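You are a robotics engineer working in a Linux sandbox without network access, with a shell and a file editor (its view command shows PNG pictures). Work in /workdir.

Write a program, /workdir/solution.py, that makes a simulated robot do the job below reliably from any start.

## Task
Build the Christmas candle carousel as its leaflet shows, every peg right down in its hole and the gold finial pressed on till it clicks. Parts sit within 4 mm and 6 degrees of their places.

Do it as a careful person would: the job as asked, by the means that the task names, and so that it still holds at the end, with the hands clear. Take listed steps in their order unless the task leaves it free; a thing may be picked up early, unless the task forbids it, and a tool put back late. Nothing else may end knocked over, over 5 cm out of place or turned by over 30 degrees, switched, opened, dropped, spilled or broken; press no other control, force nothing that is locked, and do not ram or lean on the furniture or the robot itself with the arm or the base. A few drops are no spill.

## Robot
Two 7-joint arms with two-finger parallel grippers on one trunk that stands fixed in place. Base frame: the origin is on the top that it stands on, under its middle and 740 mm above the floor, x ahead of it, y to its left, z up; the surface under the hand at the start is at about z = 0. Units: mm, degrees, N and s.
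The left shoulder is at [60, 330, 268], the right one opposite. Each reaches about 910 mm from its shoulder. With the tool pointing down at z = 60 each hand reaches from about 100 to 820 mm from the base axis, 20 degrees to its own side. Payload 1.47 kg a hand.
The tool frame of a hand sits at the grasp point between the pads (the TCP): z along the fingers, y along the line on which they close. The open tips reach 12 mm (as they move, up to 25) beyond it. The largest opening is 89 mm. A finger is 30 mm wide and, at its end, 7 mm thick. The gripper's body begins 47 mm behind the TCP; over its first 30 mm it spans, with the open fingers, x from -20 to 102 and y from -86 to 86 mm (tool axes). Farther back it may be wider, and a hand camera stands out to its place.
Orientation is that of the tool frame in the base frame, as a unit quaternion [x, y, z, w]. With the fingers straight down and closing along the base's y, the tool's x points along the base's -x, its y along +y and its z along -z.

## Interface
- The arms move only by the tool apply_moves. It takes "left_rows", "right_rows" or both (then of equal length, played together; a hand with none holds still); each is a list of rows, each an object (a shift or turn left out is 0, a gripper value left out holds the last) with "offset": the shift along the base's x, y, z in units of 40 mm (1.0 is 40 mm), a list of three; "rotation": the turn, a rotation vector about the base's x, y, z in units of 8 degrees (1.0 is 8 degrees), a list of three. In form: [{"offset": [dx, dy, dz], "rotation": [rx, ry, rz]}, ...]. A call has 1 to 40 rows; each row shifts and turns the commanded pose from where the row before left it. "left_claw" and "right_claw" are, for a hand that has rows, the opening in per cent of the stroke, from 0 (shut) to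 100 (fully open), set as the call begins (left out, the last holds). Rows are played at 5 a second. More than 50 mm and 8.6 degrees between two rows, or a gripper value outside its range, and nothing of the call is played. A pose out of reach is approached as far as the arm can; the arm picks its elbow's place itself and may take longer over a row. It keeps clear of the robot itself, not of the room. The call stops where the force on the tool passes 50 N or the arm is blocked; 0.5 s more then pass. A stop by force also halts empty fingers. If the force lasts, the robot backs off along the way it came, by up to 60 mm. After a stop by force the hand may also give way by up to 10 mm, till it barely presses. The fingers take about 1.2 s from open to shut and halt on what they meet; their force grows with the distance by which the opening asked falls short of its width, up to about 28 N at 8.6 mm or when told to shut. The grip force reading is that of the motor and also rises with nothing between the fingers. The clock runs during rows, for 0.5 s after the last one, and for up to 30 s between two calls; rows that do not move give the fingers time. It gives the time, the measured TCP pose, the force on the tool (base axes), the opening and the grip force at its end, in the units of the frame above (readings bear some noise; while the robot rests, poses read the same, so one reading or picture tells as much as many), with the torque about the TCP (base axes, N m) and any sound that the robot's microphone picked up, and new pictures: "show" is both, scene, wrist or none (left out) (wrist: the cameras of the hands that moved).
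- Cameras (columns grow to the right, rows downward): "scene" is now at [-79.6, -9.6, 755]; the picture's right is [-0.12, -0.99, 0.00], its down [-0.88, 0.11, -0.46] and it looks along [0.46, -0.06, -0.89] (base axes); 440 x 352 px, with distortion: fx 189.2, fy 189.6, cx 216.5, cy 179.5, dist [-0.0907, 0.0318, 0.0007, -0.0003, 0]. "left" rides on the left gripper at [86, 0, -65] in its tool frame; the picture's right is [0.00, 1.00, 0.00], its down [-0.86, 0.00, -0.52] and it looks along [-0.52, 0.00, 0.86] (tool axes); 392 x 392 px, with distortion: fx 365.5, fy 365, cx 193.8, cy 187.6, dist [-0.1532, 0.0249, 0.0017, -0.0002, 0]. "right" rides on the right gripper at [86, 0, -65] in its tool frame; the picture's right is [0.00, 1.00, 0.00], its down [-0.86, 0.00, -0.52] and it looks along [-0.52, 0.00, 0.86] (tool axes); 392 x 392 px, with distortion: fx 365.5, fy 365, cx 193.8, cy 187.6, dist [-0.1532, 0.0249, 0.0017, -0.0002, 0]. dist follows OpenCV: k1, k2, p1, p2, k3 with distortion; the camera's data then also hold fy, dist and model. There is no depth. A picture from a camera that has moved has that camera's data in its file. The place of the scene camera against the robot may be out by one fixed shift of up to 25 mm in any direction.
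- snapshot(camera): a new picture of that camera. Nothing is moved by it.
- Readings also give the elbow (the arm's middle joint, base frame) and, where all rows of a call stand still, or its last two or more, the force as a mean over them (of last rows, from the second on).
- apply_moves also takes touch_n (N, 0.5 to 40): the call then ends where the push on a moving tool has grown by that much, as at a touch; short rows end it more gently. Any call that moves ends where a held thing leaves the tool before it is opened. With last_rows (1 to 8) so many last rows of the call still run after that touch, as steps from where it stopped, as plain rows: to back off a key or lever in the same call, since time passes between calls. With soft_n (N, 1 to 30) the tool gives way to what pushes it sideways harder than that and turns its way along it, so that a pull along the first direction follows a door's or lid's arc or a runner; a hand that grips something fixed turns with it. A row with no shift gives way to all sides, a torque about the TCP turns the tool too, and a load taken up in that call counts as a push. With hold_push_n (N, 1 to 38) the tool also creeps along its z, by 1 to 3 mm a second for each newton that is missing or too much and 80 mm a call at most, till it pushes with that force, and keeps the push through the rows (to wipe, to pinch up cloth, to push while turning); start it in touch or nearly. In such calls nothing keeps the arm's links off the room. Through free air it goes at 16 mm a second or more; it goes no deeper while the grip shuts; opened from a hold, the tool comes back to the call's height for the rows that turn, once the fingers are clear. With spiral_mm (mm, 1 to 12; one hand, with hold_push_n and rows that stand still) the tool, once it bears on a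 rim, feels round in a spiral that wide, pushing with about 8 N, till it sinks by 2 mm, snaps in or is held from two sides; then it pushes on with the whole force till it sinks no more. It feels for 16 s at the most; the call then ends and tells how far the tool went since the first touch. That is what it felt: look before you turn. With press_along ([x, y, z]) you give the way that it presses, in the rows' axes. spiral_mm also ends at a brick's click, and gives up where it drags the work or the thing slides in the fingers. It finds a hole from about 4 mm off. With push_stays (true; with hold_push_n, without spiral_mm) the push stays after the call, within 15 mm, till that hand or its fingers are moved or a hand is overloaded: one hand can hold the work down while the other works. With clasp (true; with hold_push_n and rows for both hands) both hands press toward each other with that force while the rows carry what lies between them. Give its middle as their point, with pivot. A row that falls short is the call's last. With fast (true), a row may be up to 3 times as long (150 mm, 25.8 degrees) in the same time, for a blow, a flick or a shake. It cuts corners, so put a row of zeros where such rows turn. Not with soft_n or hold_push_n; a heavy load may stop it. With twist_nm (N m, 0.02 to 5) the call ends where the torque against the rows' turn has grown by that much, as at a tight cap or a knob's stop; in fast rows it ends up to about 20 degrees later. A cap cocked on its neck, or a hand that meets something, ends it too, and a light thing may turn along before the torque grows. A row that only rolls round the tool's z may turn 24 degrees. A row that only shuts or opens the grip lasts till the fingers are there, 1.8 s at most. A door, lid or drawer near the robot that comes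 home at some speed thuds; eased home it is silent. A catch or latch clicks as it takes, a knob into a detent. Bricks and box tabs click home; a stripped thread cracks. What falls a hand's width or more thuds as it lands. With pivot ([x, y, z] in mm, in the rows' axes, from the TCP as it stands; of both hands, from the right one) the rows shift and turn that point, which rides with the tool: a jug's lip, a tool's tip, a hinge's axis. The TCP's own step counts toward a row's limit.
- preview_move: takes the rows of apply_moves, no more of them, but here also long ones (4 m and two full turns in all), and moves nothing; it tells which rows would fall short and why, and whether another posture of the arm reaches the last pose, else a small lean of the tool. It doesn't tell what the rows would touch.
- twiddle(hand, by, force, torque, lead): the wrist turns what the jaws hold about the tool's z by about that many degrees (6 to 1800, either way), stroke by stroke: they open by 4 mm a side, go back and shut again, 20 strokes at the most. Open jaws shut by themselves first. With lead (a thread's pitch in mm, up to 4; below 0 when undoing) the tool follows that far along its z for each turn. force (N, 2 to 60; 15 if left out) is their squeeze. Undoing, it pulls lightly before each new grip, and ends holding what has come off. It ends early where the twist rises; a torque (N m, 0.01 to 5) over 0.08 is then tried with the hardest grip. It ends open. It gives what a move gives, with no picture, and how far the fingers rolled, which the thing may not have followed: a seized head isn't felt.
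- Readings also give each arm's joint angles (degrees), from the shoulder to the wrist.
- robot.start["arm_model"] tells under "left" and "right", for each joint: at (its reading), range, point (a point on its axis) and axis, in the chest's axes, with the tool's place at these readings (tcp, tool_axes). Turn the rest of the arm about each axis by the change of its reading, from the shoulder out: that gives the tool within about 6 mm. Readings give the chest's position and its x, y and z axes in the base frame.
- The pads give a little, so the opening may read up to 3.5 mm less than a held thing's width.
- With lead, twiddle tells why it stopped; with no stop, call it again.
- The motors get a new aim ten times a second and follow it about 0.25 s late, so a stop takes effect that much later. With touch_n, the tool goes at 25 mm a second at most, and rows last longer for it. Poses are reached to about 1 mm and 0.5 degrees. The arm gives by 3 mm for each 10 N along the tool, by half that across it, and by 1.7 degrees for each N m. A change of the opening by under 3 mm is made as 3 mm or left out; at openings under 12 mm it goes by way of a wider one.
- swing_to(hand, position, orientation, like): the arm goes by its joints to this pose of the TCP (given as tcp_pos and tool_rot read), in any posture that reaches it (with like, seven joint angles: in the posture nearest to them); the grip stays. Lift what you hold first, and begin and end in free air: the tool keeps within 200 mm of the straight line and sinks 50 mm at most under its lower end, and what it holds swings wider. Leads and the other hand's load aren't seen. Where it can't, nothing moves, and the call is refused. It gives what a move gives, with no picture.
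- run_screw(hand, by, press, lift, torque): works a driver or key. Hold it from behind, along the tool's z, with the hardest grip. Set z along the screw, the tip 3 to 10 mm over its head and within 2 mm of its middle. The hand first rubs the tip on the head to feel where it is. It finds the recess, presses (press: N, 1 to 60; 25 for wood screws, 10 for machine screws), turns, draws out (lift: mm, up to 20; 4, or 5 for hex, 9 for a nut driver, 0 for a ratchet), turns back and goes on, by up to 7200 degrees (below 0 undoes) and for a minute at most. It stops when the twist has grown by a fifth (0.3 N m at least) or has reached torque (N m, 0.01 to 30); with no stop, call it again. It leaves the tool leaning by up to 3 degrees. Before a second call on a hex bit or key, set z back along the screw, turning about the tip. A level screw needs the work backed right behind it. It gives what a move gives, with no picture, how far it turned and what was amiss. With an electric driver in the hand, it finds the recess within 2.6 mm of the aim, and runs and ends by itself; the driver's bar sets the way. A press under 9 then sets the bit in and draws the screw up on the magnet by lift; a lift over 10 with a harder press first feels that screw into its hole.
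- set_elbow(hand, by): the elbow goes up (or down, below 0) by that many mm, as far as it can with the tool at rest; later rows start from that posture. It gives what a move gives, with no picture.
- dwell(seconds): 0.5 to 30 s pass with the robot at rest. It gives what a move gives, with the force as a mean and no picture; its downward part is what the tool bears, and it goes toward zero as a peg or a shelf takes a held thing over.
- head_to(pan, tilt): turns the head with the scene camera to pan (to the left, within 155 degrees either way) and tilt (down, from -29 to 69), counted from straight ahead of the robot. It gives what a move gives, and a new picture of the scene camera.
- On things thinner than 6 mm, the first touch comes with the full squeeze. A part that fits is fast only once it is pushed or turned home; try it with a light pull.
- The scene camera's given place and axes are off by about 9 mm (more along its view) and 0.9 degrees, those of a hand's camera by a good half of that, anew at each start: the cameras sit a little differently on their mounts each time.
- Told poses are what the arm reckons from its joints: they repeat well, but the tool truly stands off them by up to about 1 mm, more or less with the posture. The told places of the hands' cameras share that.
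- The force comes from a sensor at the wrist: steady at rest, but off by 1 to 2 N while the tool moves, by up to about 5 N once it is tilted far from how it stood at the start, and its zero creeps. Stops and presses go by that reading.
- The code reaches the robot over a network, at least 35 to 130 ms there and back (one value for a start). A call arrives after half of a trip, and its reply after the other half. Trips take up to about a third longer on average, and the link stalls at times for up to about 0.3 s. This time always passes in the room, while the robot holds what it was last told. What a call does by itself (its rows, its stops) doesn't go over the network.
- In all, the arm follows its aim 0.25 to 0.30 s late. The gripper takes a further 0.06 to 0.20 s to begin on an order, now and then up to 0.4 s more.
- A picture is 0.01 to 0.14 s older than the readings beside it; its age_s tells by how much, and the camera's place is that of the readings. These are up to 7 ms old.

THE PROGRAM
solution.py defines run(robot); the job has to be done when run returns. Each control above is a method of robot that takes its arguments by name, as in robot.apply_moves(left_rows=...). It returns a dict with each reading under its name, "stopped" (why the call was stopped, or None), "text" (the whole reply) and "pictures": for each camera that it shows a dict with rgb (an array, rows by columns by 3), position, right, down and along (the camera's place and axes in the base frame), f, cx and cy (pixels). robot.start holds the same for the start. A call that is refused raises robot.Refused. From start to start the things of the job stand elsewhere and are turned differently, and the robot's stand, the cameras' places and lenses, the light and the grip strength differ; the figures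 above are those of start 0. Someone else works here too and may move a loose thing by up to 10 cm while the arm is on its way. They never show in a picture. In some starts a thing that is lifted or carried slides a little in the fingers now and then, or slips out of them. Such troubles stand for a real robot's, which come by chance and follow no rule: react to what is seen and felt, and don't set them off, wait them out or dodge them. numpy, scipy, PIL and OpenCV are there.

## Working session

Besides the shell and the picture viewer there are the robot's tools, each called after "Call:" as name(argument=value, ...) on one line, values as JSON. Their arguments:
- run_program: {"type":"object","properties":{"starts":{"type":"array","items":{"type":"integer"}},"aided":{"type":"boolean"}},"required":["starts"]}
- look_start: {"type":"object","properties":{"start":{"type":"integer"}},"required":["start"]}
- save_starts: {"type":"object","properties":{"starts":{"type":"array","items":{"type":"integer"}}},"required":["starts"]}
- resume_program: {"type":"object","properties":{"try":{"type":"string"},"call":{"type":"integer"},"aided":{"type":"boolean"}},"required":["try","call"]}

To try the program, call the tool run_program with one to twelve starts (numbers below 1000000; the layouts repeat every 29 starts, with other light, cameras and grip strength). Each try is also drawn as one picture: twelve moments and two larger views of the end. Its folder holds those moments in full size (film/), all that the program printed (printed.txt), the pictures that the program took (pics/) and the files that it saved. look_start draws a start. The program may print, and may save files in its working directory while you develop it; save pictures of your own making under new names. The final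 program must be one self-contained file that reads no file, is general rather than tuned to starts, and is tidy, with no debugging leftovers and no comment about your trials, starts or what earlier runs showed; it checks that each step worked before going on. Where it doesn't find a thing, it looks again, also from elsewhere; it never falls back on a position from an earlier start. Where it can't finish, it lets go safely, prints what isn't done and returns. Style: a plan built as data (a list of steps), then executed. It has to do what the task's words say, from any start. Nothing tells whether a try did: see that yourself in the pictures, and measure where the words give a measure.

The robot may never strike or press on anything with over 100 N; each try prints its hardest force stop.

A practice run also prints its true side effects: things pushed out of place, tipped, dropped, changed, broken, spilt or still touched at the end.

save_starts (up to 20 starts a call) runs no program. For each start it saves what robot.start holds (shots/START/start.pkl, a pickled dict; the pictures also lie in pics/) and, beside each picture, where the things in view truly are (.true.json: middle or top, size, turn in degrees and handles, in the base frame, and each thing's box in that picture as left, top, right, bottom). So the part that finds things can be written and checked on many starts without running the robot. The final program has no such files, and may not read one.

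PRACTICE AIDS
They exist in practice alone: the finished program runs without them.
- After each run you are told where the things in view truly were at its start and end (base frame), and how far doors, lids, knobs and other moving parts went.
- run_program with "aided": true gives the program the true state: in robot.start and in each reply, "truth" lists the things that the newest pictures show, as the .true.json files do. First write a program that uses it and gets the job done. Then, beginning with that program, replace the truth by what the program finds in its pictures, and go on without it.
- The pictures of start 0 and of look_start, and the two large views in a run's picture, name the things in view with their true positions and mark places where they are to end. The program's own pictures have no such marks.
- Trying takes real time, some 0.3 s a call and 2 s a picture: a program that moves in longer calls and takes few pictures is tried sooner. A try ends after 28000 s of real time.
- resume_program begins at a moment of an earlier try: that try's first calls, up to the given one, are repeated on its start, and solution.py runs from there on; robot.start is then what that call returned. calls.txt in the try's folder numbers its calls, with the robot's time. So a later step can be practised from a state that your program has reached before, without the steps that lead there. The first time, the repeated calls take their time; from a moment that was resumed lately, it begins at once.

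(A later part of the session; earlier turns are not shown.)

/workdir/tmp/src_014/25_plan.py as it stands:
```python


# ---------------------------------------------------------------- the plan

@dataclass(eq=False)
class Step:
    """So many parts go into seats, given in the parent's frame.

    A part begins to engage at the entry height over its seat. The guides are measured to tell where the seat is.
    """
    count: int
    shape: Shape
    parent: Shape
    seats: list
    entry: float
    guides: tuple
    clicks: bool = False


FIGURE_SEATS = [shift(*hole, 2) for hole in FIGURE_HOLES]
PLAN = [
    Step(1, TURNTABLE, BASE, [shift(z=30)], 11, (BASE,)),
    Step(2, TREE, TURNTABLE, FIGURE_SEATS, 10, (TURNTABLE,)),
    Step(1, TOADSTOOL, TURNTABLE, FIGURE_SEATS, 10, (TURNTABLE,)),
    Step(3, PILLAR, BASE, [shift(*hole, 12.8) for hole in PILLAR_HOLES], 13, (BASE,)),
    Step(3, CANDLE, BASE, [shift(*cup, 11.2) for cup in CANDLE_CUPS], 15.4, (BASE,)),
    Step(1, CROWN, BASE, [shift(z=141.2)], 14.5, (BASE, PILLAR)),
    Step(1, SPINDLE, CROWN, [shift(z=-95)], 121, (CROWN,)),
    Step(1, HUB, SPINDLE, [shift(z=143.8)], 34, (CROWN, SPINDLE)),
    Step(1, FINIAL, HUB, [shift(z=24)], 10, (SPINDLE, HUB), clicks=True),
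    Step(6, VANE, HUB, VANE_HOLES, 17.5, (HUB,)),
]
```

View /workdir/runs/034_start22/film.png

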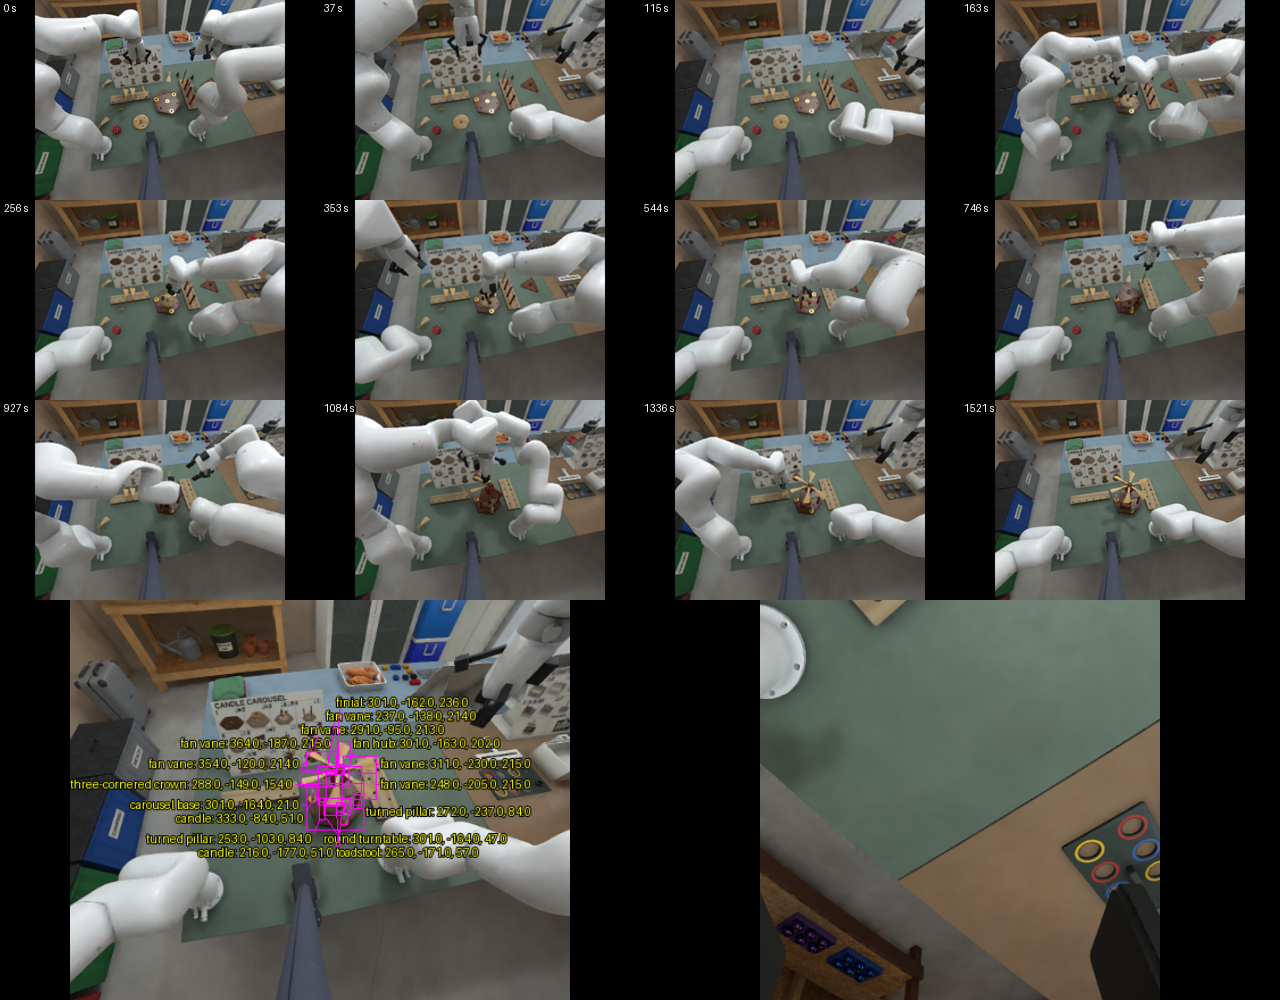

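```bash
cd /workdir && cat runs/034_start22/pics/021_left.json; echo; grep -l "blocked" runs/*/printed.txt; grep -h "blocked" runs/*/printed.txt | cut -c1-260
```

```text
{"position": [274.0, 0.3, 519.6], "right": [0.0023, 1.0, -0.0027], "down": [0.9798, -0.0017, 0.1998], "along": [0.1998, -0.0031, -0.9798], "f": 365.5, "cx": 193.8, "cy": 187.6, "fy": 365.0, "dist": [-0.1532, 0.0249, 0.0017, -0.0002, 0], "model": "radial", "age_s": 0.081}
runs/009_start0/printed.txt
runs/034_start22/printed.txt
go right [ 177. -278.  110.] err 146.6 0.3 stopped in row 3 (right hand): the arm was blocked (arm near the robot's body); the commanded pose is now the measured one
the right arm stopped in row 3 (right hand): the arm was blocked (upper arm on something outside); the commanded pose is now the measured one
```

```bash
cd /workdir && cat src/25_plan.py src/75_crew.py src/77_handover.py
```

```text
# ---------------------------------------------------------------- the plan

@dataclass(eq=False)
class Clear:
    """Parts that the carousel would hem in, once it is that wide, are laid farther off."""
    shapes: tuple
    radius: float

    def __str__(self):
        return "clearing the ground round the base"


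@dataclass(eq=False)
class Insert:
    """So many parts go into seats, given in the parent's frame.

    A part begins to engage at the entry height over its seat. The guides are measured to tell where the seat is.
    """
    count: int
    shape: Shape
    parent: Shape
    seats: list
    entry: float
    guides: tuple

    def __str__(self):
        return f"setting {self.count} x {self.shape.name} on the {self.parent.name}"


@dataclass(eq=False)
class Press:
    """The parts of a shape are pressed down from above, unless they went right home as they were set in."""
    shape: Shape

    def __str__(self):
        return f"pressing the {self.shape.name} home"


@dataclass(eq=False)
class Turn:
    """A part that turns freely is turned, by a part that sits in it, till it is that well in line with the base."""
    shape: Shape
    handles: tuple
    within: float

    def __str__(self):
        return f"lining up the {self.shape.name}"


FIGURE_SEATS = [shift(*hole, 2) for hole in FIGURE_HOLES]
PLAN = [
    Insert(1, TURNTABLE, BASE, [shift(z=30)], entry=11, guides=(BASE,)),
    Insert(2, TREE, TURNTABLE, FIGURE_SEATS, entry=10, guides=(TURNTABLE,)),
    Insert(1, TOADSTOOL, TURNTABLE, FIGURE_SEATS, entry=10, guides=(TURNTABLE,)),
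    Turn(TURNTABLE, handles=(TOADSTOOL, TREE), within=2.5),
    Clear((HUB, FINIAL), radius=95),
    Clear((VANE,), radius=125),
    Insert(3, PILLAR, BASE, [shift(*hole, 12.8) for hole in PILLAR_HOLES], entry=13, guides=(BASE,)),
    Insert(3, CANDLE, BASE, [shift(*cup, 11.2) for cup in CANDLE_CUPS], entry=15.4, guides=(BASE,)),
    Insert(1, CROWN, BASE, [shift(z=141.2)], entry=14.5, guides=(BASE, PILLAR)),
    Insert(1, SPINDLE, CROWN, [shift(z=-95)], entry=121, guides=(CROWN,)),
    Insert(1, HUB, SPINDLE, [shift(z=143.8)], entry=34, guides=(CROWN, SPINDLE)),
    Insert(1, FINIAL, HUB, [shift(z=24)], entry=10, guides=(SPINDLE, HUB)),
    Press(FINIAL),
    Insert(6, VANE, HUB, VANE_HOLES, entry=17.5, guides=(HUB,)),
    Press(VANE),
    Turn(HUB, handles=(FINIAL,), within=1.6),
]
INSERTS = [step for step in PLAN if isinstance(step, Insert)]
PARTS = [step.shape for step in INSERTS]


# ---------------------------------------------------------------- both arms: getting about and looking

class Crew:
    """Both arms. One works at a time; the other rests aside or lends its camera."""

    def __init__(self, robot, bench):
        readings = dict(robot.start)
        self.bench = bench
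        self.arms = left, right = [Arm(robot, readings, hand) for hand in HANDS]
        left.other, right.other = right, left
        self.surveyed = False

    @property
    def held(self):
        return [arm.held for arm in self.arms if arm.held]

    def space(self, arm, without=(), other_postures=None, besides=()):
        things = [thing for thing in (*self.bench.obstacles, *besides) if thing not in (arm.held, *without)]
        postures = [arm.other.joints] if other_postures is None else other_postures
        return Space(arm, things, np.array(postures), floor=75.0 if self.surveyed else 205.0)

    def rise(self):
        """Leaves the start for the rest postures, above anything that may stand on the mat."""
        for arm in self.arms:
            arm.glide(shift(min(arm.tool[0, 3], 380), arm.tool[1, 3], 420) @ DOWN)
        self.park(*sorted(self.arms, key=lambda arm: -abs(arm.tool[1, 3])))

    def park(self, *arms):
        """Takes the arms to their rest postures. Where one is hemmed in, either of them makes room."""
        for arm, _ in product(arms, range(6)):
            if not arm.resting:
                for find, one in product((Space.way_to_rest, Space.detour_to_rest, Space.way_aside), (arm, arm.other)):
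                    way = None if one.resting else find(self.space(one))
                    if way:
                        one.travel(way)
                        break
        if not all(arm.resting for arm in arms):
            raise Trouble("an arm found no way back to its rest")

    def withdraw(self, arm):
        """Draws a hand out from among the things: upwards with a load, else back along its fingers."""
        for _ in range(6):
            if self.space(arm).carries(arm.joints[None], 6):
                break
            arm.glide(shift(z=30) @ arm.tool if arm.held else arm.tool @ shift(z=-30), 5, touch_n=8)

    def go(self, arm, stops):
        """Takes the arm to the first stop, fit to go on through the others."""
        if not arm.other.held:
            self.park(arm.other)
        way = self.space(arm).way(stops)
        if way is None:
            self.park(arm)
            space = self.space(arm)
            way = space.way(stops) or space.detour(stops[0], space.postures(stops, 2))
        if not (way and arm.travel(way) and arm.reaches(*stops[1:])):
            arm.tried.append(stops[1])
            raise Trouble(f"the {arm.hand} arm found no free way")

    def view_from(self, arm, tools, other_postures=None):
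        """A list with the view from the first of the tool poses that the arm can get to, if any."""
        space = self.space(arm, other_postures=other_postures)
        for tool in tools:
            way = space.way([tool]) if space.gap(moved(tool, gripper(round(arm.opening)).cloud)) > 22 else None
            if way and arm.travel(way):
                return [arm.look()]
        return []

    def overview(self, arm, x, y):
        """A list with a view of the mat round this place."""
        self.park(arm.other)
        self.open(arm)
        heading = SIDE[arm.hand] * np.interp(SIDE[arm.hand] * y, (330, 570), (0, 40 if x < 300 else 10))
        pitch = np.interp(x, (190, 420, 600), (8 if abs(heading) > 20 else -5, 15, 25))
        options = product((0, -50, 50), (0, -10, 10, 20), (0, 20, -20, 40, -40))
        return self.view_from(arm, [looking_at((x, y, 0), 530 + farther, heading + aside, pitch + flatter)
                                    for farther, flatter, aside in options])

    def open(self, arm, opening=STROKE):
        """Sets the opening of an empty hand, where the fingers have room to move."""
        if not arm.held and abs(opening - arm.opening) > 1.5:
            swept = np.vstack([gripper(round(passed)).cloud for passed in np.linspace(arm.opening, opening, 5)[1:]])
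            if self.space(arm).gap(moved(arm.tool, swept)) < 12:
                self.park(arm)
            arm.set_opening(opening)

    def close_view(self, arm, thing, earlier, guides=(), other_postures=None, distances=(230, 290)):
        """A list with the view that adds the most to what earlier cameras tell about the thing and the guides."""
        hinge = pose((thing.centre + thing.pose[:3, 3]) / 2 if guides else thing.centre)
        space = self.space(arm, other_postures=other_postures)
        subjects = [(one, [other for other in self.bench.things + self.bench.fixtures if other is not one])
                    for one in (thing, *guides)]
        known = [[Trace(camera, one, others, hinge) for camera in earlier] for one, others in subjects]
        hand, ranked = gripper(round(arm.opening)).cloud, []
        for heading, pitch in product(range(0, 360, 15), (45, 60, 75) if guides else (20, 45)):
            for distance in distances:
                tool = looking_at(hinge[:3, 3], distance, heading, pitch)
                points = moved(tool, hand)
                if points[:, 2].min() > 70 and space.gap(points) > 22 and space.postures([tool]):
                    added = [Trace(arm.camera_at(tool), one, others, hinge) for one, others in subjects]
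                    cost = doubt(known[0] + added[:1]) + 0.02 * doubt(added[:1])
                    if guides:
                        cost += doubt(known[-1] + added[-1:]) + 0.02 * doubt(added[1:])
                    ranked.append((cost, tool))
                    break
        return self.view_from(arm, [tool for _, tool in sorted(ranked, key=lambda entry: entry[0])], other_postures)

    def calibrate(self, arm):
        """Finds how the hand's camera sits on its mount, from views of the base. Gives the widest of them."""
        views = []
        for y in (self.bench.middle, 200, -200):
            views = self.overview(arm, 380, y)
            self.bench.search(BASE, views)
            if self.bench.of(BASE):
                break
        else:
            raise Trouble("the base isn't to be seen")
        base, = self.bench.of(BASE)
        above, side = shift(*base.pose[:2, 3], 260), SIDE[arm.hand]
        choices = [[above @ turn("z", (yaw + more) * side) @ DOWN for more in (0, -25, 25)] for yaw in (-20, 70, 160)]
        choices += [[looking_at(base.centre, distance, heading * side, 31) for distance in (420, 470)]
                    for heading in (60, -30, 30, -60, 90, 0)]
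        for tools in choices:
            if len(views) < 5:
                views += self.view_from(arm, tools)
        for _ in range(2):
            sightings = {view: at for view in views if (at := sighting(base, view)) is not None}
            arm.mount[:], miss = mount_from(sightings) if len(sightings) > 2 else (np.eye(4), np.inf)
            if miss > 1 or not self.bench.refit(base, views, (7, 7, 0.1, 0.1, 0.1, 2)) or base.merit < SURE:
                arm.mount[:] = np.eye(4)
                self.bench.forget(base)
                raise Trouble("the views of the base don't agree")
        return views[:1]

    def sweep(self, arm, aside=0.0):
        """Views of the arm's half of the mat."""
        side, middle = SIDE[arm.hand], self.bench.middle
        places = [(420, middle + 15 + 95 * side), (190, 130 * side), (420, middle + 25 + 355 * side), (190, 570 * side)]
        return [view for x, y in places if self.bench.on_mat((x, y - 120 * side))
                for view in self.overview(arm, x + aside, y + aside)]

    def first_survey(self):
        views = []
        for arm in self.arms:
            views += self.calibrate(arm)
            views += self.sweep(arm)
        self.bench.review(views)
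        self.surveyed = True

    def survey(self, aside):
        views = [view for arm in self.arms for view in self.sweep(arm, aside)]
        self.bench.review(views, self.held)

    def look_round(self, place):
        """Views of a place from above and from two sides."""
        arm = self.nearer_arm(place)
        views = self.overview(arm, *place[:2])
        outward = bearing(place - arm.shoulder)
        for side in (-1, 1):
            options = product((400, 470), (32, 20), (80, 50, 110, 20))
            views += self.view_from(arm, [looking_at((*place[:2], 20), distance, outward + side * aside, pitch)
                                          for distance, pitch, aside in options])
        return views

    def look_at_carousel(self):
        """Views of the carousel from three sides, as far as a free hand gets there."""
        base, = self.bench.of(BASE)
        arm = self.nearer_arm(base.centre)
        middle = np.mean([part.centre for part in (base, *self.bench.riders(base))], axis=0)
        self.park(arm.other)
        self.open(arm)
        views = []
        for aside in (-70, 0, 70):
            options = product((1, 0.7, 0.4), (50, 40, 30), (380, 330))
            views += self.view_from(arm, [
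                looking_at(middle, distance, bearing(middle - arm.shoulder) + share * aside, pitch)
                for share, pitch, distance in options])
        return views

    def nearer_arm(self, point):
        return min(self.arms, key=lambda arm: (bool(arm.held), abs(norm((point - arm.shoulder)[:2]) - 350)))

    def inspect(self, thing):
        """Measures a loose thing from two sides. Tells whether it is still there."""
        arm = self.nearer_arm(thing.centre)
        self.park(arm.other)
        self.open(arm)
        views = self.close_view(arm, thing, [])
        views += self.close_view(arm, thing, views)
        if thing.shape is VANE and not thing.home:
            self.bench.find_top_side(thing, views)
        if len(views) > 1 and not thing.home and not (self.confirm(thing, views) and thing.merit > GOOD):
            self.bench.find_attitude(thing, views)
        return self.confirm(thing, views), views

    def gauge(self, arm, views):
        """Finds how the part in the hand sits there. Tells whether the views show it."""
        part, hinge, guesses = arm.held, arm.tool @ shift(z=15), []
        others = [other for other in self.bench.things if other is not part]
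        for tilt in (0, -12, 12, -25, 25, -40, 40, -60, 60):
            guess = Thing(part.shape, hinge @ turn("y", tilt) @ inv(hinge) @ part.pose)
            guess.pose = fitted(guess, views, (3, 0.8, 4, 2, 5, 2), others, hinge)
            guess.pose = slid_along(guess, views, others)
            guess.pose = fitted(guess, views, (1, 0.7, 1, 1, 2, 1), others, hinge)
            guess.merit = likeness(guess, views, others, 0.7) - abs(tilt) / 400
            guesses.append(guess)
            if guess.merit > GOOD:
                break
        best = max(guesses, key=lambda one: one.merit)
        if best.merit > LIKELY:
            part.pose, part.merit = nearest_twin(part.shape, best.pose, part.pose), best.merit
            arm.grip = inv(arm.tool) @ part.pose
        return best.merit > LIKELY

    def confirm(self, thing, views):
        """Refits a thing and the holders beside it. Tells whether the views show it."""
        for holder in self.bench.of(STAND, RACK):
            if norm(holder.cloud - thing.centre, axis=1).min() < thing.shape.radius + 25:
                self.bench.refit(holder, views, (1, 1, 0.2, 0.1, 0.1, 0.3))
        return self.bench.refit(thing, views, (2, 2, 0.3, 1, 1, 2) if thing.home else looseness(thing, 3))


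# ---------------------------------------------------------------- from hand to hand

class Handover:
    """Brings the hands together, so that a vane that one holds by its peg can be taken by its bar."""

    def __init__(self, crew):
        self.crew = crew
        self.giver, = [arm for arm in crew.arms if arm.held]
        self.taker, self.vane = self.giver.other, self.giver.held

    def free_grasps(self):
        """The firm grasps that the giver's fingers leave room for, the best first."""
        held_by, found = moved(inv(self.giver.grip), fingers(round(self.giver.opening)).cloud), []
        for grasp in firm_grasps(self.vane):
            gap = box_distance(gripper_boxes(grasp.width, grasp.width + 10), moved(inv(grasp.frame), held_by)).min()
            if gap > 1.5:
                found.append(Grasp(grasp.frame, grasp.width, grasp.cost + max(0, 4 - gap)))
        return sorted(found, key=lambda grasp: grasp.cost)

    def offerings(self):
        """The giver's tool poses, the handiest first, that turn the vane's top towards the taker."""
        base, = self.crew.bench.of(BASE)
        side, found = SIDE[self.giver.hand], []
        places = product((340, 400), (-120, 0, 120), (330, 400))
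        for place, heading, roll, end in product(places, (0, 20), (35, 50, 65, 80), (0, 180)):
            offered = shift(*place) @ turn("z", -side * heading) @ turn("x", side * roll) @ turn("z", end)
            tool = offered @ inv(self.giver.grip)
            cost = (angle_between(-tool[:3, 2], UP) ** 2 + roll ** 2) / 50 ** 2 + repetition(self.giver, tool)
            found.append((cost - min(150, norm(place[:2] - base.centre[:2])) / 300, tool))
        return [tool for _, tool in sorted(found, key=lambda entry: entry[0])]

    def grasp_for(self, posture, grasps):
        """The first of the grasps that the taker can make with the giver in this posture; or None."""
        space = self.crew.space(self.taker, [self.vane], [posture])
        for grasp in grasps:
            tool = self.giver.chain.tool_at(posture) @ self.giver.grip @ grasp.frame
            if space.box_gaps(tool, gripper_boxes(grasp.width, grasp.width + 10))[4:].min() > 12:
                if any(space.strain(one[None]) < 3 for one in space.postures([tool @ shift(z=-BACK_OFF), tool])):
                    return grasp
        return None

    def hold_out(self):
        """Takes the giver to where the taker can get at the vane. Tells whether there was such a place."""
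        space, grasps = self.crew.space(self.giver), self.free_grasps()
        for tool in self.offerings() if grasps else ():
            postures = [one for one in space.postures([tool, tool @ shift(z=-BACK_OFF)])
                        if space.strain(one[None]) < 3 and self.grasp_for(one, grasps)]
            way = space.swung_way(tool, postures)
            if way:
                self.giver.tried.append(tool)
                if self.giver.travel(way):
                    return True
        return False

    def meet(self):
        """Brings the taker before the vane and measures that. Gives the taker's grasp, or None if it has none."""
        self.crew.park(self.taker)
        if not self.hold_out():
            return None
        self.crew.gauge(self.giver, [self.giver.look()])
        grasp = self.grasp_for(self.giver.joints, self.free_grasps())
        if grasp:
            tool, before = self.vane.pose @ grasp.frame, self.vane.pose
            self.crew.open(self.taker, grasp.width + 10)
            self.crew.go(self.taker, [tool @ shift(z=-BACK_OFF), tool])
            seen = self.crew.gauge(self.giver, [self.giver.look(), self.taker.look()])
            if not seen or max(apart(before, self.vane.pose)) > 9:
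                raise Trouble("the vane doesn't sit in the hand as it did")
        return grasp
```

```bash
cd /workdir && cat src/78_seating.py; cat dev/trace.py; cat dev/lg.sh mk.sh
```

```text
# ---------------------------------------------------------------- seating a part

HOVER = 35.0
# How far beside the measured place a part is tried, go by go.
SEARCH_RADII = (0, 0, 0, 0.8, 0, 0.8, 1.2, 1.5, 1.8, 2.0)
# These are pressed down afterwards, from such a height. A wedged vane that was drawn back would take the hub along.
LET_GO_BELOW = {FINIAL: 5.5, VANE: 10.0}


def off_its_hole(part):
    return inv(in_its_hole(part)) @ part.pose


def sits_right(part):
    """Whether the part is straight and right down in its hole; the finial may still wait for its press."""
    off = off_its_hole(part)
    return norm(off[:3, 3]) < (5.5 if part.shape is FINIAL else 3.5) and angle_between(off[:3, 2], UP) < 5.5


class Seating:
    """Sets the part in a hand into its seat, with the other hand's camera looking on."""

    def __init__(self, crew, transfer, step):
        self.crew, self.bench, self.transfer, self.step = crew, crew.bench, transfer, step
        self.arm, self.part, self.lookers = transfer.arm, transfer.thing, [transfer.arm]
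        self.parent, = self.bench.built(step.parent)
        self.guides = self.bench.built(*step.guides)
        self.hole = inv(self.parent.pose) @ transfer.goal

    @property
    def seat(self):
        return self.parent.pose @ self.hole

    @property
    def height(self):
        return (inv(self.seat) @ self.part.pose)[2, 3]

    @property
    def slid(self):
        return max(apart(self.transfer.grasp.frame, inv(self.arm.grip))) > 7

    @property
    def stops(self):
        return [self.tool_at(self.step.entry + HOVER), self.tool_at(0), self.tool_at(0) @ shift(z=-BACK_OFF)]

    def tool_at(self, height):
        return self.seat @ shift(z=height) @ inv(self.arm.grip)

    def look(self):
        return [arm.look() for arm in self.lookers]

    def approach(self):
        """Brings the part over its seat. Tells whether it still sits in the hand as was planned.

        A slide counts only once the other hand's camera has borne it out.
        """
        arm, grip = self.arm, self.arm.grip
        self.crew.open(arm.other)
        self.crew.go(arm, self.stops)
        self.measure(self.look())
        if self.slid:
            arm.grip = grip
            self.measure(self.post_onlooker([]))
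        return not self.slid

    def insert(self):
        """Measures and tries, till the part is down in its hole."""
        arm, entry = self.arm, self.step.entry
        self.crew.go(arm, self.stops)
        self.lower_to(entry + 12)
        views, caught = [], None
        for attempt, radius in enumerate(SEARCH_RADII):
            views = self.look() if attempt % 4 else self.post_onlooker(views[1:])
            before = self.tool_at(entry)
            there = self.measure(views)
            if caught is not None and not there:
                # The part has lifted its parent; both are set down again.
                arm.glide(caught, 2, touch_n=7)
                return
            if not there or self.bench.fallen(views):
                raise Trouble("the carousel isn't as it was")
            (distance, angle), caught = apart(before, self.tool_at(entry)), None
            if self.lower_to(entry + 5) and (angle < 4 and distance < 5 or attempt > 1):
                if self.push_in(shift(*polar(radius, 137.5 * attempt))):
                    return
                caught = arm.tool if self.height < entry - 3 else None
                arm.glide(shift(z=entry + 5 - self.height) @ arm.tool, 4)
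        arm.tried.append(self.tool_at(0))
        raise Trouble(f"the {self.part.shape.name} won't go in")

    def lower_to(self, height):
        """Takes the part to a height over its seat, or backs off from what it meets. Tells whether the way was free."""
        touched = self.arm.glide(self.tool_at(height), 4, touch_n=4)
        if touched:
            self.arm.glide(shift(z=8) @ self.arm.tool, 4)
        return not touched

    def post_onlooker(self, earlier):
        """Takes the other hand to where it sees what this one and the earlier views don't. Gives the views of both."""
        arm = self.arm
        path = self.crew.space(arm, other_postures=[REST]).followed(arm.joints, self.stops[1:])
        swept = [arm.joints] if path is None else [arm.joints, *path]
        views = [arm.look()]
        views += self.crew.close_view(arm.other, self.part, views + earlier, self.guides, swept, (230, 270, 320))
        self.lookers = [arm, arm.other][:len(views)]
        return views

    def measure(self, views):
        """Finds where the guides are, and how the part sits in the hand. Tells whether the views show the guides."""
        there = self.bench.register(self.guides, views)
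        self.crew.gauge(self.arm, views)
        return there

    def push_in(self, aside):
        """Lowers the part gently, shifted by so much. Tells whether it has gone deep enough to be let go."""
        arm, entry, short = self.arm, self.step.entry, self.transfer.short
        arm.settle(aside @ self.tool_at(entry + 2))
        arm.glide(aside @ self.tool_at(max(entry - 7, short)), 1, touch_n=2.5)
        if self.height > entry - 3:
            return False
        for force in (3, 7):
            if self.height > short + 1:
                arm.glide(aside @ self.tool_at(short or -force), 2, touch_n=force)
        return self.height < short + LET_GO_BELOW.get(self.part.shape, 2.5)

    def release(self):
        """Lets go and backs off."""
        arm, part = self.arm, self.part
        arm.let_go(self.transfer.leave_clearance)
        part.pose, part.home = nearest_twin(part.shape, self.seat, self.parent.pose), self.parent
        arm.glide(arm.tool @ shift(z=-BACK_OFF), 6)

    def looks_right(self):
        """Whether the part is seen in its seat, and the rest of the carousel as it was."""
        views = self.look()
        self.bench.register(self.guides, views)
        return self.bench.refit(self.part, views, ANY_PLAY) and sits_right(self.part) and not self.bench.fallen(views)


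# ================= dev trace (not part of the final program)
import warnings; warnings.filterwarnings('ignore','Gimbal')
import pickle as _pk, time as _time, traceback as _tb, sys as _sys
np.set_printoptions(precision=1,suppress=True,linewidth=200)
_S=dict(calls=0,looks=0,t=0.0,b=None,t0=_time.time())
_log=open('log.txt','w'); _rec=open('looks.pkl','wb'); _st=open('states.pkl','wb')
def L(*a):
    print(f"[{_S['calls']} {_S['t']:.0f}s]",*a,file=_log); _log.flush()
def _d(T): return np.r_[T[:3,3],Rotation.from_matrix(T[:3,:3]).as_euler('ZYX',degrees=True)].round(1)
def _six(T): return np.r_[T[:3,3],rotvec(T)].round(1)
def _things():
    T=_S['b'].bench.things
    return [(t.shape.name,t.pose.copy(),T.index(t.home) if t.home in T else None,t.merit) for t in T]
def _state():
    b=_S['b']; T=b.bench.things
    return dict(call=_S['calls'],things=_things(),read={k:v for k,v in b.crew.arms[0].readings.items() if k not in('pictures','truth','text')},
        arms=[dict(mount=a.mount.copy(),tint=a.mat,held=T.index(a.held) if a.held in T else None,grip=a.grip) for a in b.crew.arms])
def _wrap(cls,name,before=None,after=None):
    if not hasattr(cls,name): return
    f=getattr(cls,name)
    def g(self,*a,**k):
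        c=before(self,*a,**k) if before else None
        r=f(self,*a,**k)
        if after: after(self,r,c,*a,**k)
        return r
    setattr(cls,name,g)
def _where():
    f=_sys._getframe(); out=[]
    while f:
        n=f.f_code.co_name
        if n not in('g','call','play','h','run','_run','build','proceed','advance','add_part','fit_in','<lambda>','<genexpr>') and not n.startswith('_'): out.append(n)
        if n=='run': break
        f=f.f_back
    return '/'.join(out[::-1])
class _Robot:
    def __init__(s,r): s.r=r; s.start=r.start; s.Refused=r.Refused; s.keys=set(r.start)
    def __getattr__(s,n):
        def h(**k):
            if n=='preview_move':
                r=s.r.preview_move(**k)
                if 'every row' not in r['text']: L('PREVIEW',r['text'][:150],_where())
                return r
            _S['calls']+=1
            try: r=getattr(s.r,n)(**k)
            except s.Refused as e: L('REFUSED',n,e); raise
            _S['t']=r.get('time',0); hand=k.get('hand') or ('left' if 'left_rows' in k else 'right')
            extra={x:r[x] for x in r if x not in s.keys and not any(y in x for y in('mean force','joints allow','truth','stopped in'))}
            o={x:k[x] for x in k if x not in('left_rows','right_rows','position','orientation','like','hand')}
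            L('   .',_where(),hand[0],np.array(r[hand+'_tcp_pos']),'F',np.array(r[hand+'_force']),'w',r[hand+'_gripper_width'],o or '',('STOP '+r['stopped'][11:90]) if r['stopped'] else '')
            if extra: L('SOUND',str(extra)[:150],_where())
            if r.get('truth'): _S['truth']=r['truth']
            return r
        return h
def _look(a,v,c):
    _S['looks']+=1; v.n=_S['looks']; p=dict(a.readings['pictures'][a.hand]); p['rgb']=cv2.imencode('.png',np.asarray(p['rgb'],np.uint8))[1]
    _pk.dump(dict(_state(),n=v.n,hand=a.hand,pic=p,where=_where(),truth=_S.pop('truth',None)),_rec); _rec.flush()
    L('  look',v.n,a.hand,_where())
_wrap(Arm,'look',after=_look)
_wrap(Builder,'__init__',after=lambda b,r,c,*a:_S.update(b=b))
def _adv(b,step):
    L('=== advance',step,'real',round(_time.time()-_S['t0']),'cpu',round(_time.process_time()),'mem',__import__('resource').getrusage(0).ru_maxrss>>10); _pk.dump(_state(),_st); _st.flush()
_wrap(Builder,'advance',_adv)
def _ch(b,t,t0,thing,goals,above,kind):
    L('choose',thing.shape.name,_d(thing.pose),kind.__name__[:4]+('-relay' if 'relay' in _where() else '-direct'),round(_time.process_time()-t0,1),'s ->',
      t and (t.arm.hand,'cost',round(float(t.cost),1),'grasp',_d(t.grasp.frame).tolist(),'take',_d(thing.pose@t.grasp.frame@DOWN)[3:].tolist(),'leave',_d(t.goal@t.grasp.frame@DOWN).tolist(),'goal',_d(t.goal)[3:].tolist(),t.take_clearance,t.leave_clearance,t.short))
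_wrap(Builder,'choose',lambda *a:_time.process_time(),_ch)
def _rf(b,r,p0,thing,views,*a,**k): L('    refit',thing.shape.name,[getattr(v,'n',0) for v in views],r and round(float(thing.merit),2),'d',np.r_[(thing.pose-p0)[:3,3],rotvec(thing.pose@inv(p0))],'->',_d(thing.pose))
_wrap(Bench,'refit',lambda b,t,*a,**k:t.pose,_rf)
def _me(s,r,g0,views): arm=s.arm; L('  measure',arm.held.shape.name,[v.n for v in views],r,round(float(arm.held.merit),2),'dgrip',np.r_[(arm.grip-g0)[:3,3],rotvec(arm.grip@inv(g0))])
_wrap(Seating,'measure',lambda s,*a,**k:s.arm.grip,_me)
def _ga(c,r,g0,arm,views): L('  gauge',arm.held.shape.name,[v.n for v in views],r,round(float(arm.held.merit),2),'dgrip',np.r_[(arm.grip-g0)[:3,3],rotvec(arm.grip@inv(g0))])
_wrap(Crew,'gauge',lambda c,arm,v:arm.grip,_ga)
def _se(b,r,old,shape,*a,**k):
    for t in b.things:
        if t not in old: L('  found',t.shape.name,round(float(t.merit),2),_d(t.pose))
    if b.missing(shape): L('  MISSING',shape.name,b.missing(shape))
_wrap(Bench,'search',lambda b,*a,**k:list(b.things),_se)
_wrap(Bench,'forget',lambda b,t:L('  forget',t.shape.name,_d(t.pose)))
_wrap(Crew,'calibrate',after=lambda c,r,_,arm:L('mount',arm.hand,_six(arm.mount)))
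_print=print
def print(t,*a,**k):
    if isinstance(t,Exception): L('TROUBLE',repr(t),'at',[f.name for f in _tb.extract_tb(t.__traceback__) if f.name!='g'][2:]); _print(str(t)[:70])
    else: _print(t,*a,**k)
_wrap(Seating,'__init__',after=lambda s,*a:_S.update(seat=s))
def _gl(a,r,c,*x,**k):
    s=_S.get('seat')
    if s and a.held is s.part and 'insert' in _where() and 'travel' not in _where():
        g,t=s.seat,s.part; L('    at',np.r_[(t.pose-g)[:3,3],rotvec(t.pose@inv(g))],'touch' if r else '',k)
_wrap(Arm,'glide',after=_gl); _wrap(Arm,'settle',after=_gl)
def _off(t):
    b=_S['b'].bench.of(BASE)[0]; y=lambda u:round(float(wrap(bearing((inv(b.pose)@u.pose)[:,0]),60 if u.shape in(HUB,VANE) else 120)),1)
    return t.shape.name,_six(inv(in_its_hole(t))@t.pose).tolist(),round(float(t.merit),2),*(['yaw',y(t)] if t.shape.period else []),*(['parent yaw',y(t.home)] if t.home.shape in(HUB,TURNTABLE) else [])
_wrap(Seating,'looks_right',after=lambda s,r,c:L('SEATED' if r else 'WRONG',*_off(s.part)))
_wrap(Builder,'audit',after=lambda b,r,c:L('AUDIT',r,[round(float(b.bench.twist(t)),1) for t in b.bench.built(*ROTORS)]))
_wrap(Bench,'fallen',after=lambda b,r,c,v:r and L('FALLEN',[t.shape.name for t in r],[x.n for x in v]))
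_wrap(Bench,'twist',after=lambda b,r,c,t:'line_up' in _where() and L('  twist',t.shape.name,round(float(r),1),(t.pose-b.of(BASE)[0].pose)[:2,3]))
_run=run
def run(robot):
    try: _run(_Robot(robot))
    except Exception:
        L('CRASH',_tb.format_exc()); print(_tb.format_exc()[-600:])
    finally:
        if _S['b']: _pk.dump(_state(),_st); _st.flush()
        L('end real',round(_time.time()-_S['t0']),'cpu',round(_time.process_time()))
#!/bin/bash
# lg.sh RUN c0 c1 [exclude-regex]
awk -F'[][ ]' -v a=$2 -v b=$3 '$2>=a && $2<=b' /workdir/runs/$1/log.txt | grep -v "  look [0-9]" | grep -Ev "${4:-zzzz}" | sed -E "s/ +/ /g; s/\[ /[/g; s/ [0-9]+s\]/]/; s/\{'touch_n': ([0-9.]+)\}/t\1/; s/ \((left|right) hand\): the force on the tool cha.*//; s/insert\///" | cut -c1-${W:-130}
#!/bin/bash
# ./mk.sh [dev extras...]
cd /workdir; cat src/*.py "$@" > solution.py; python3 -m py_compile solution.py && wc -l solution.py
```

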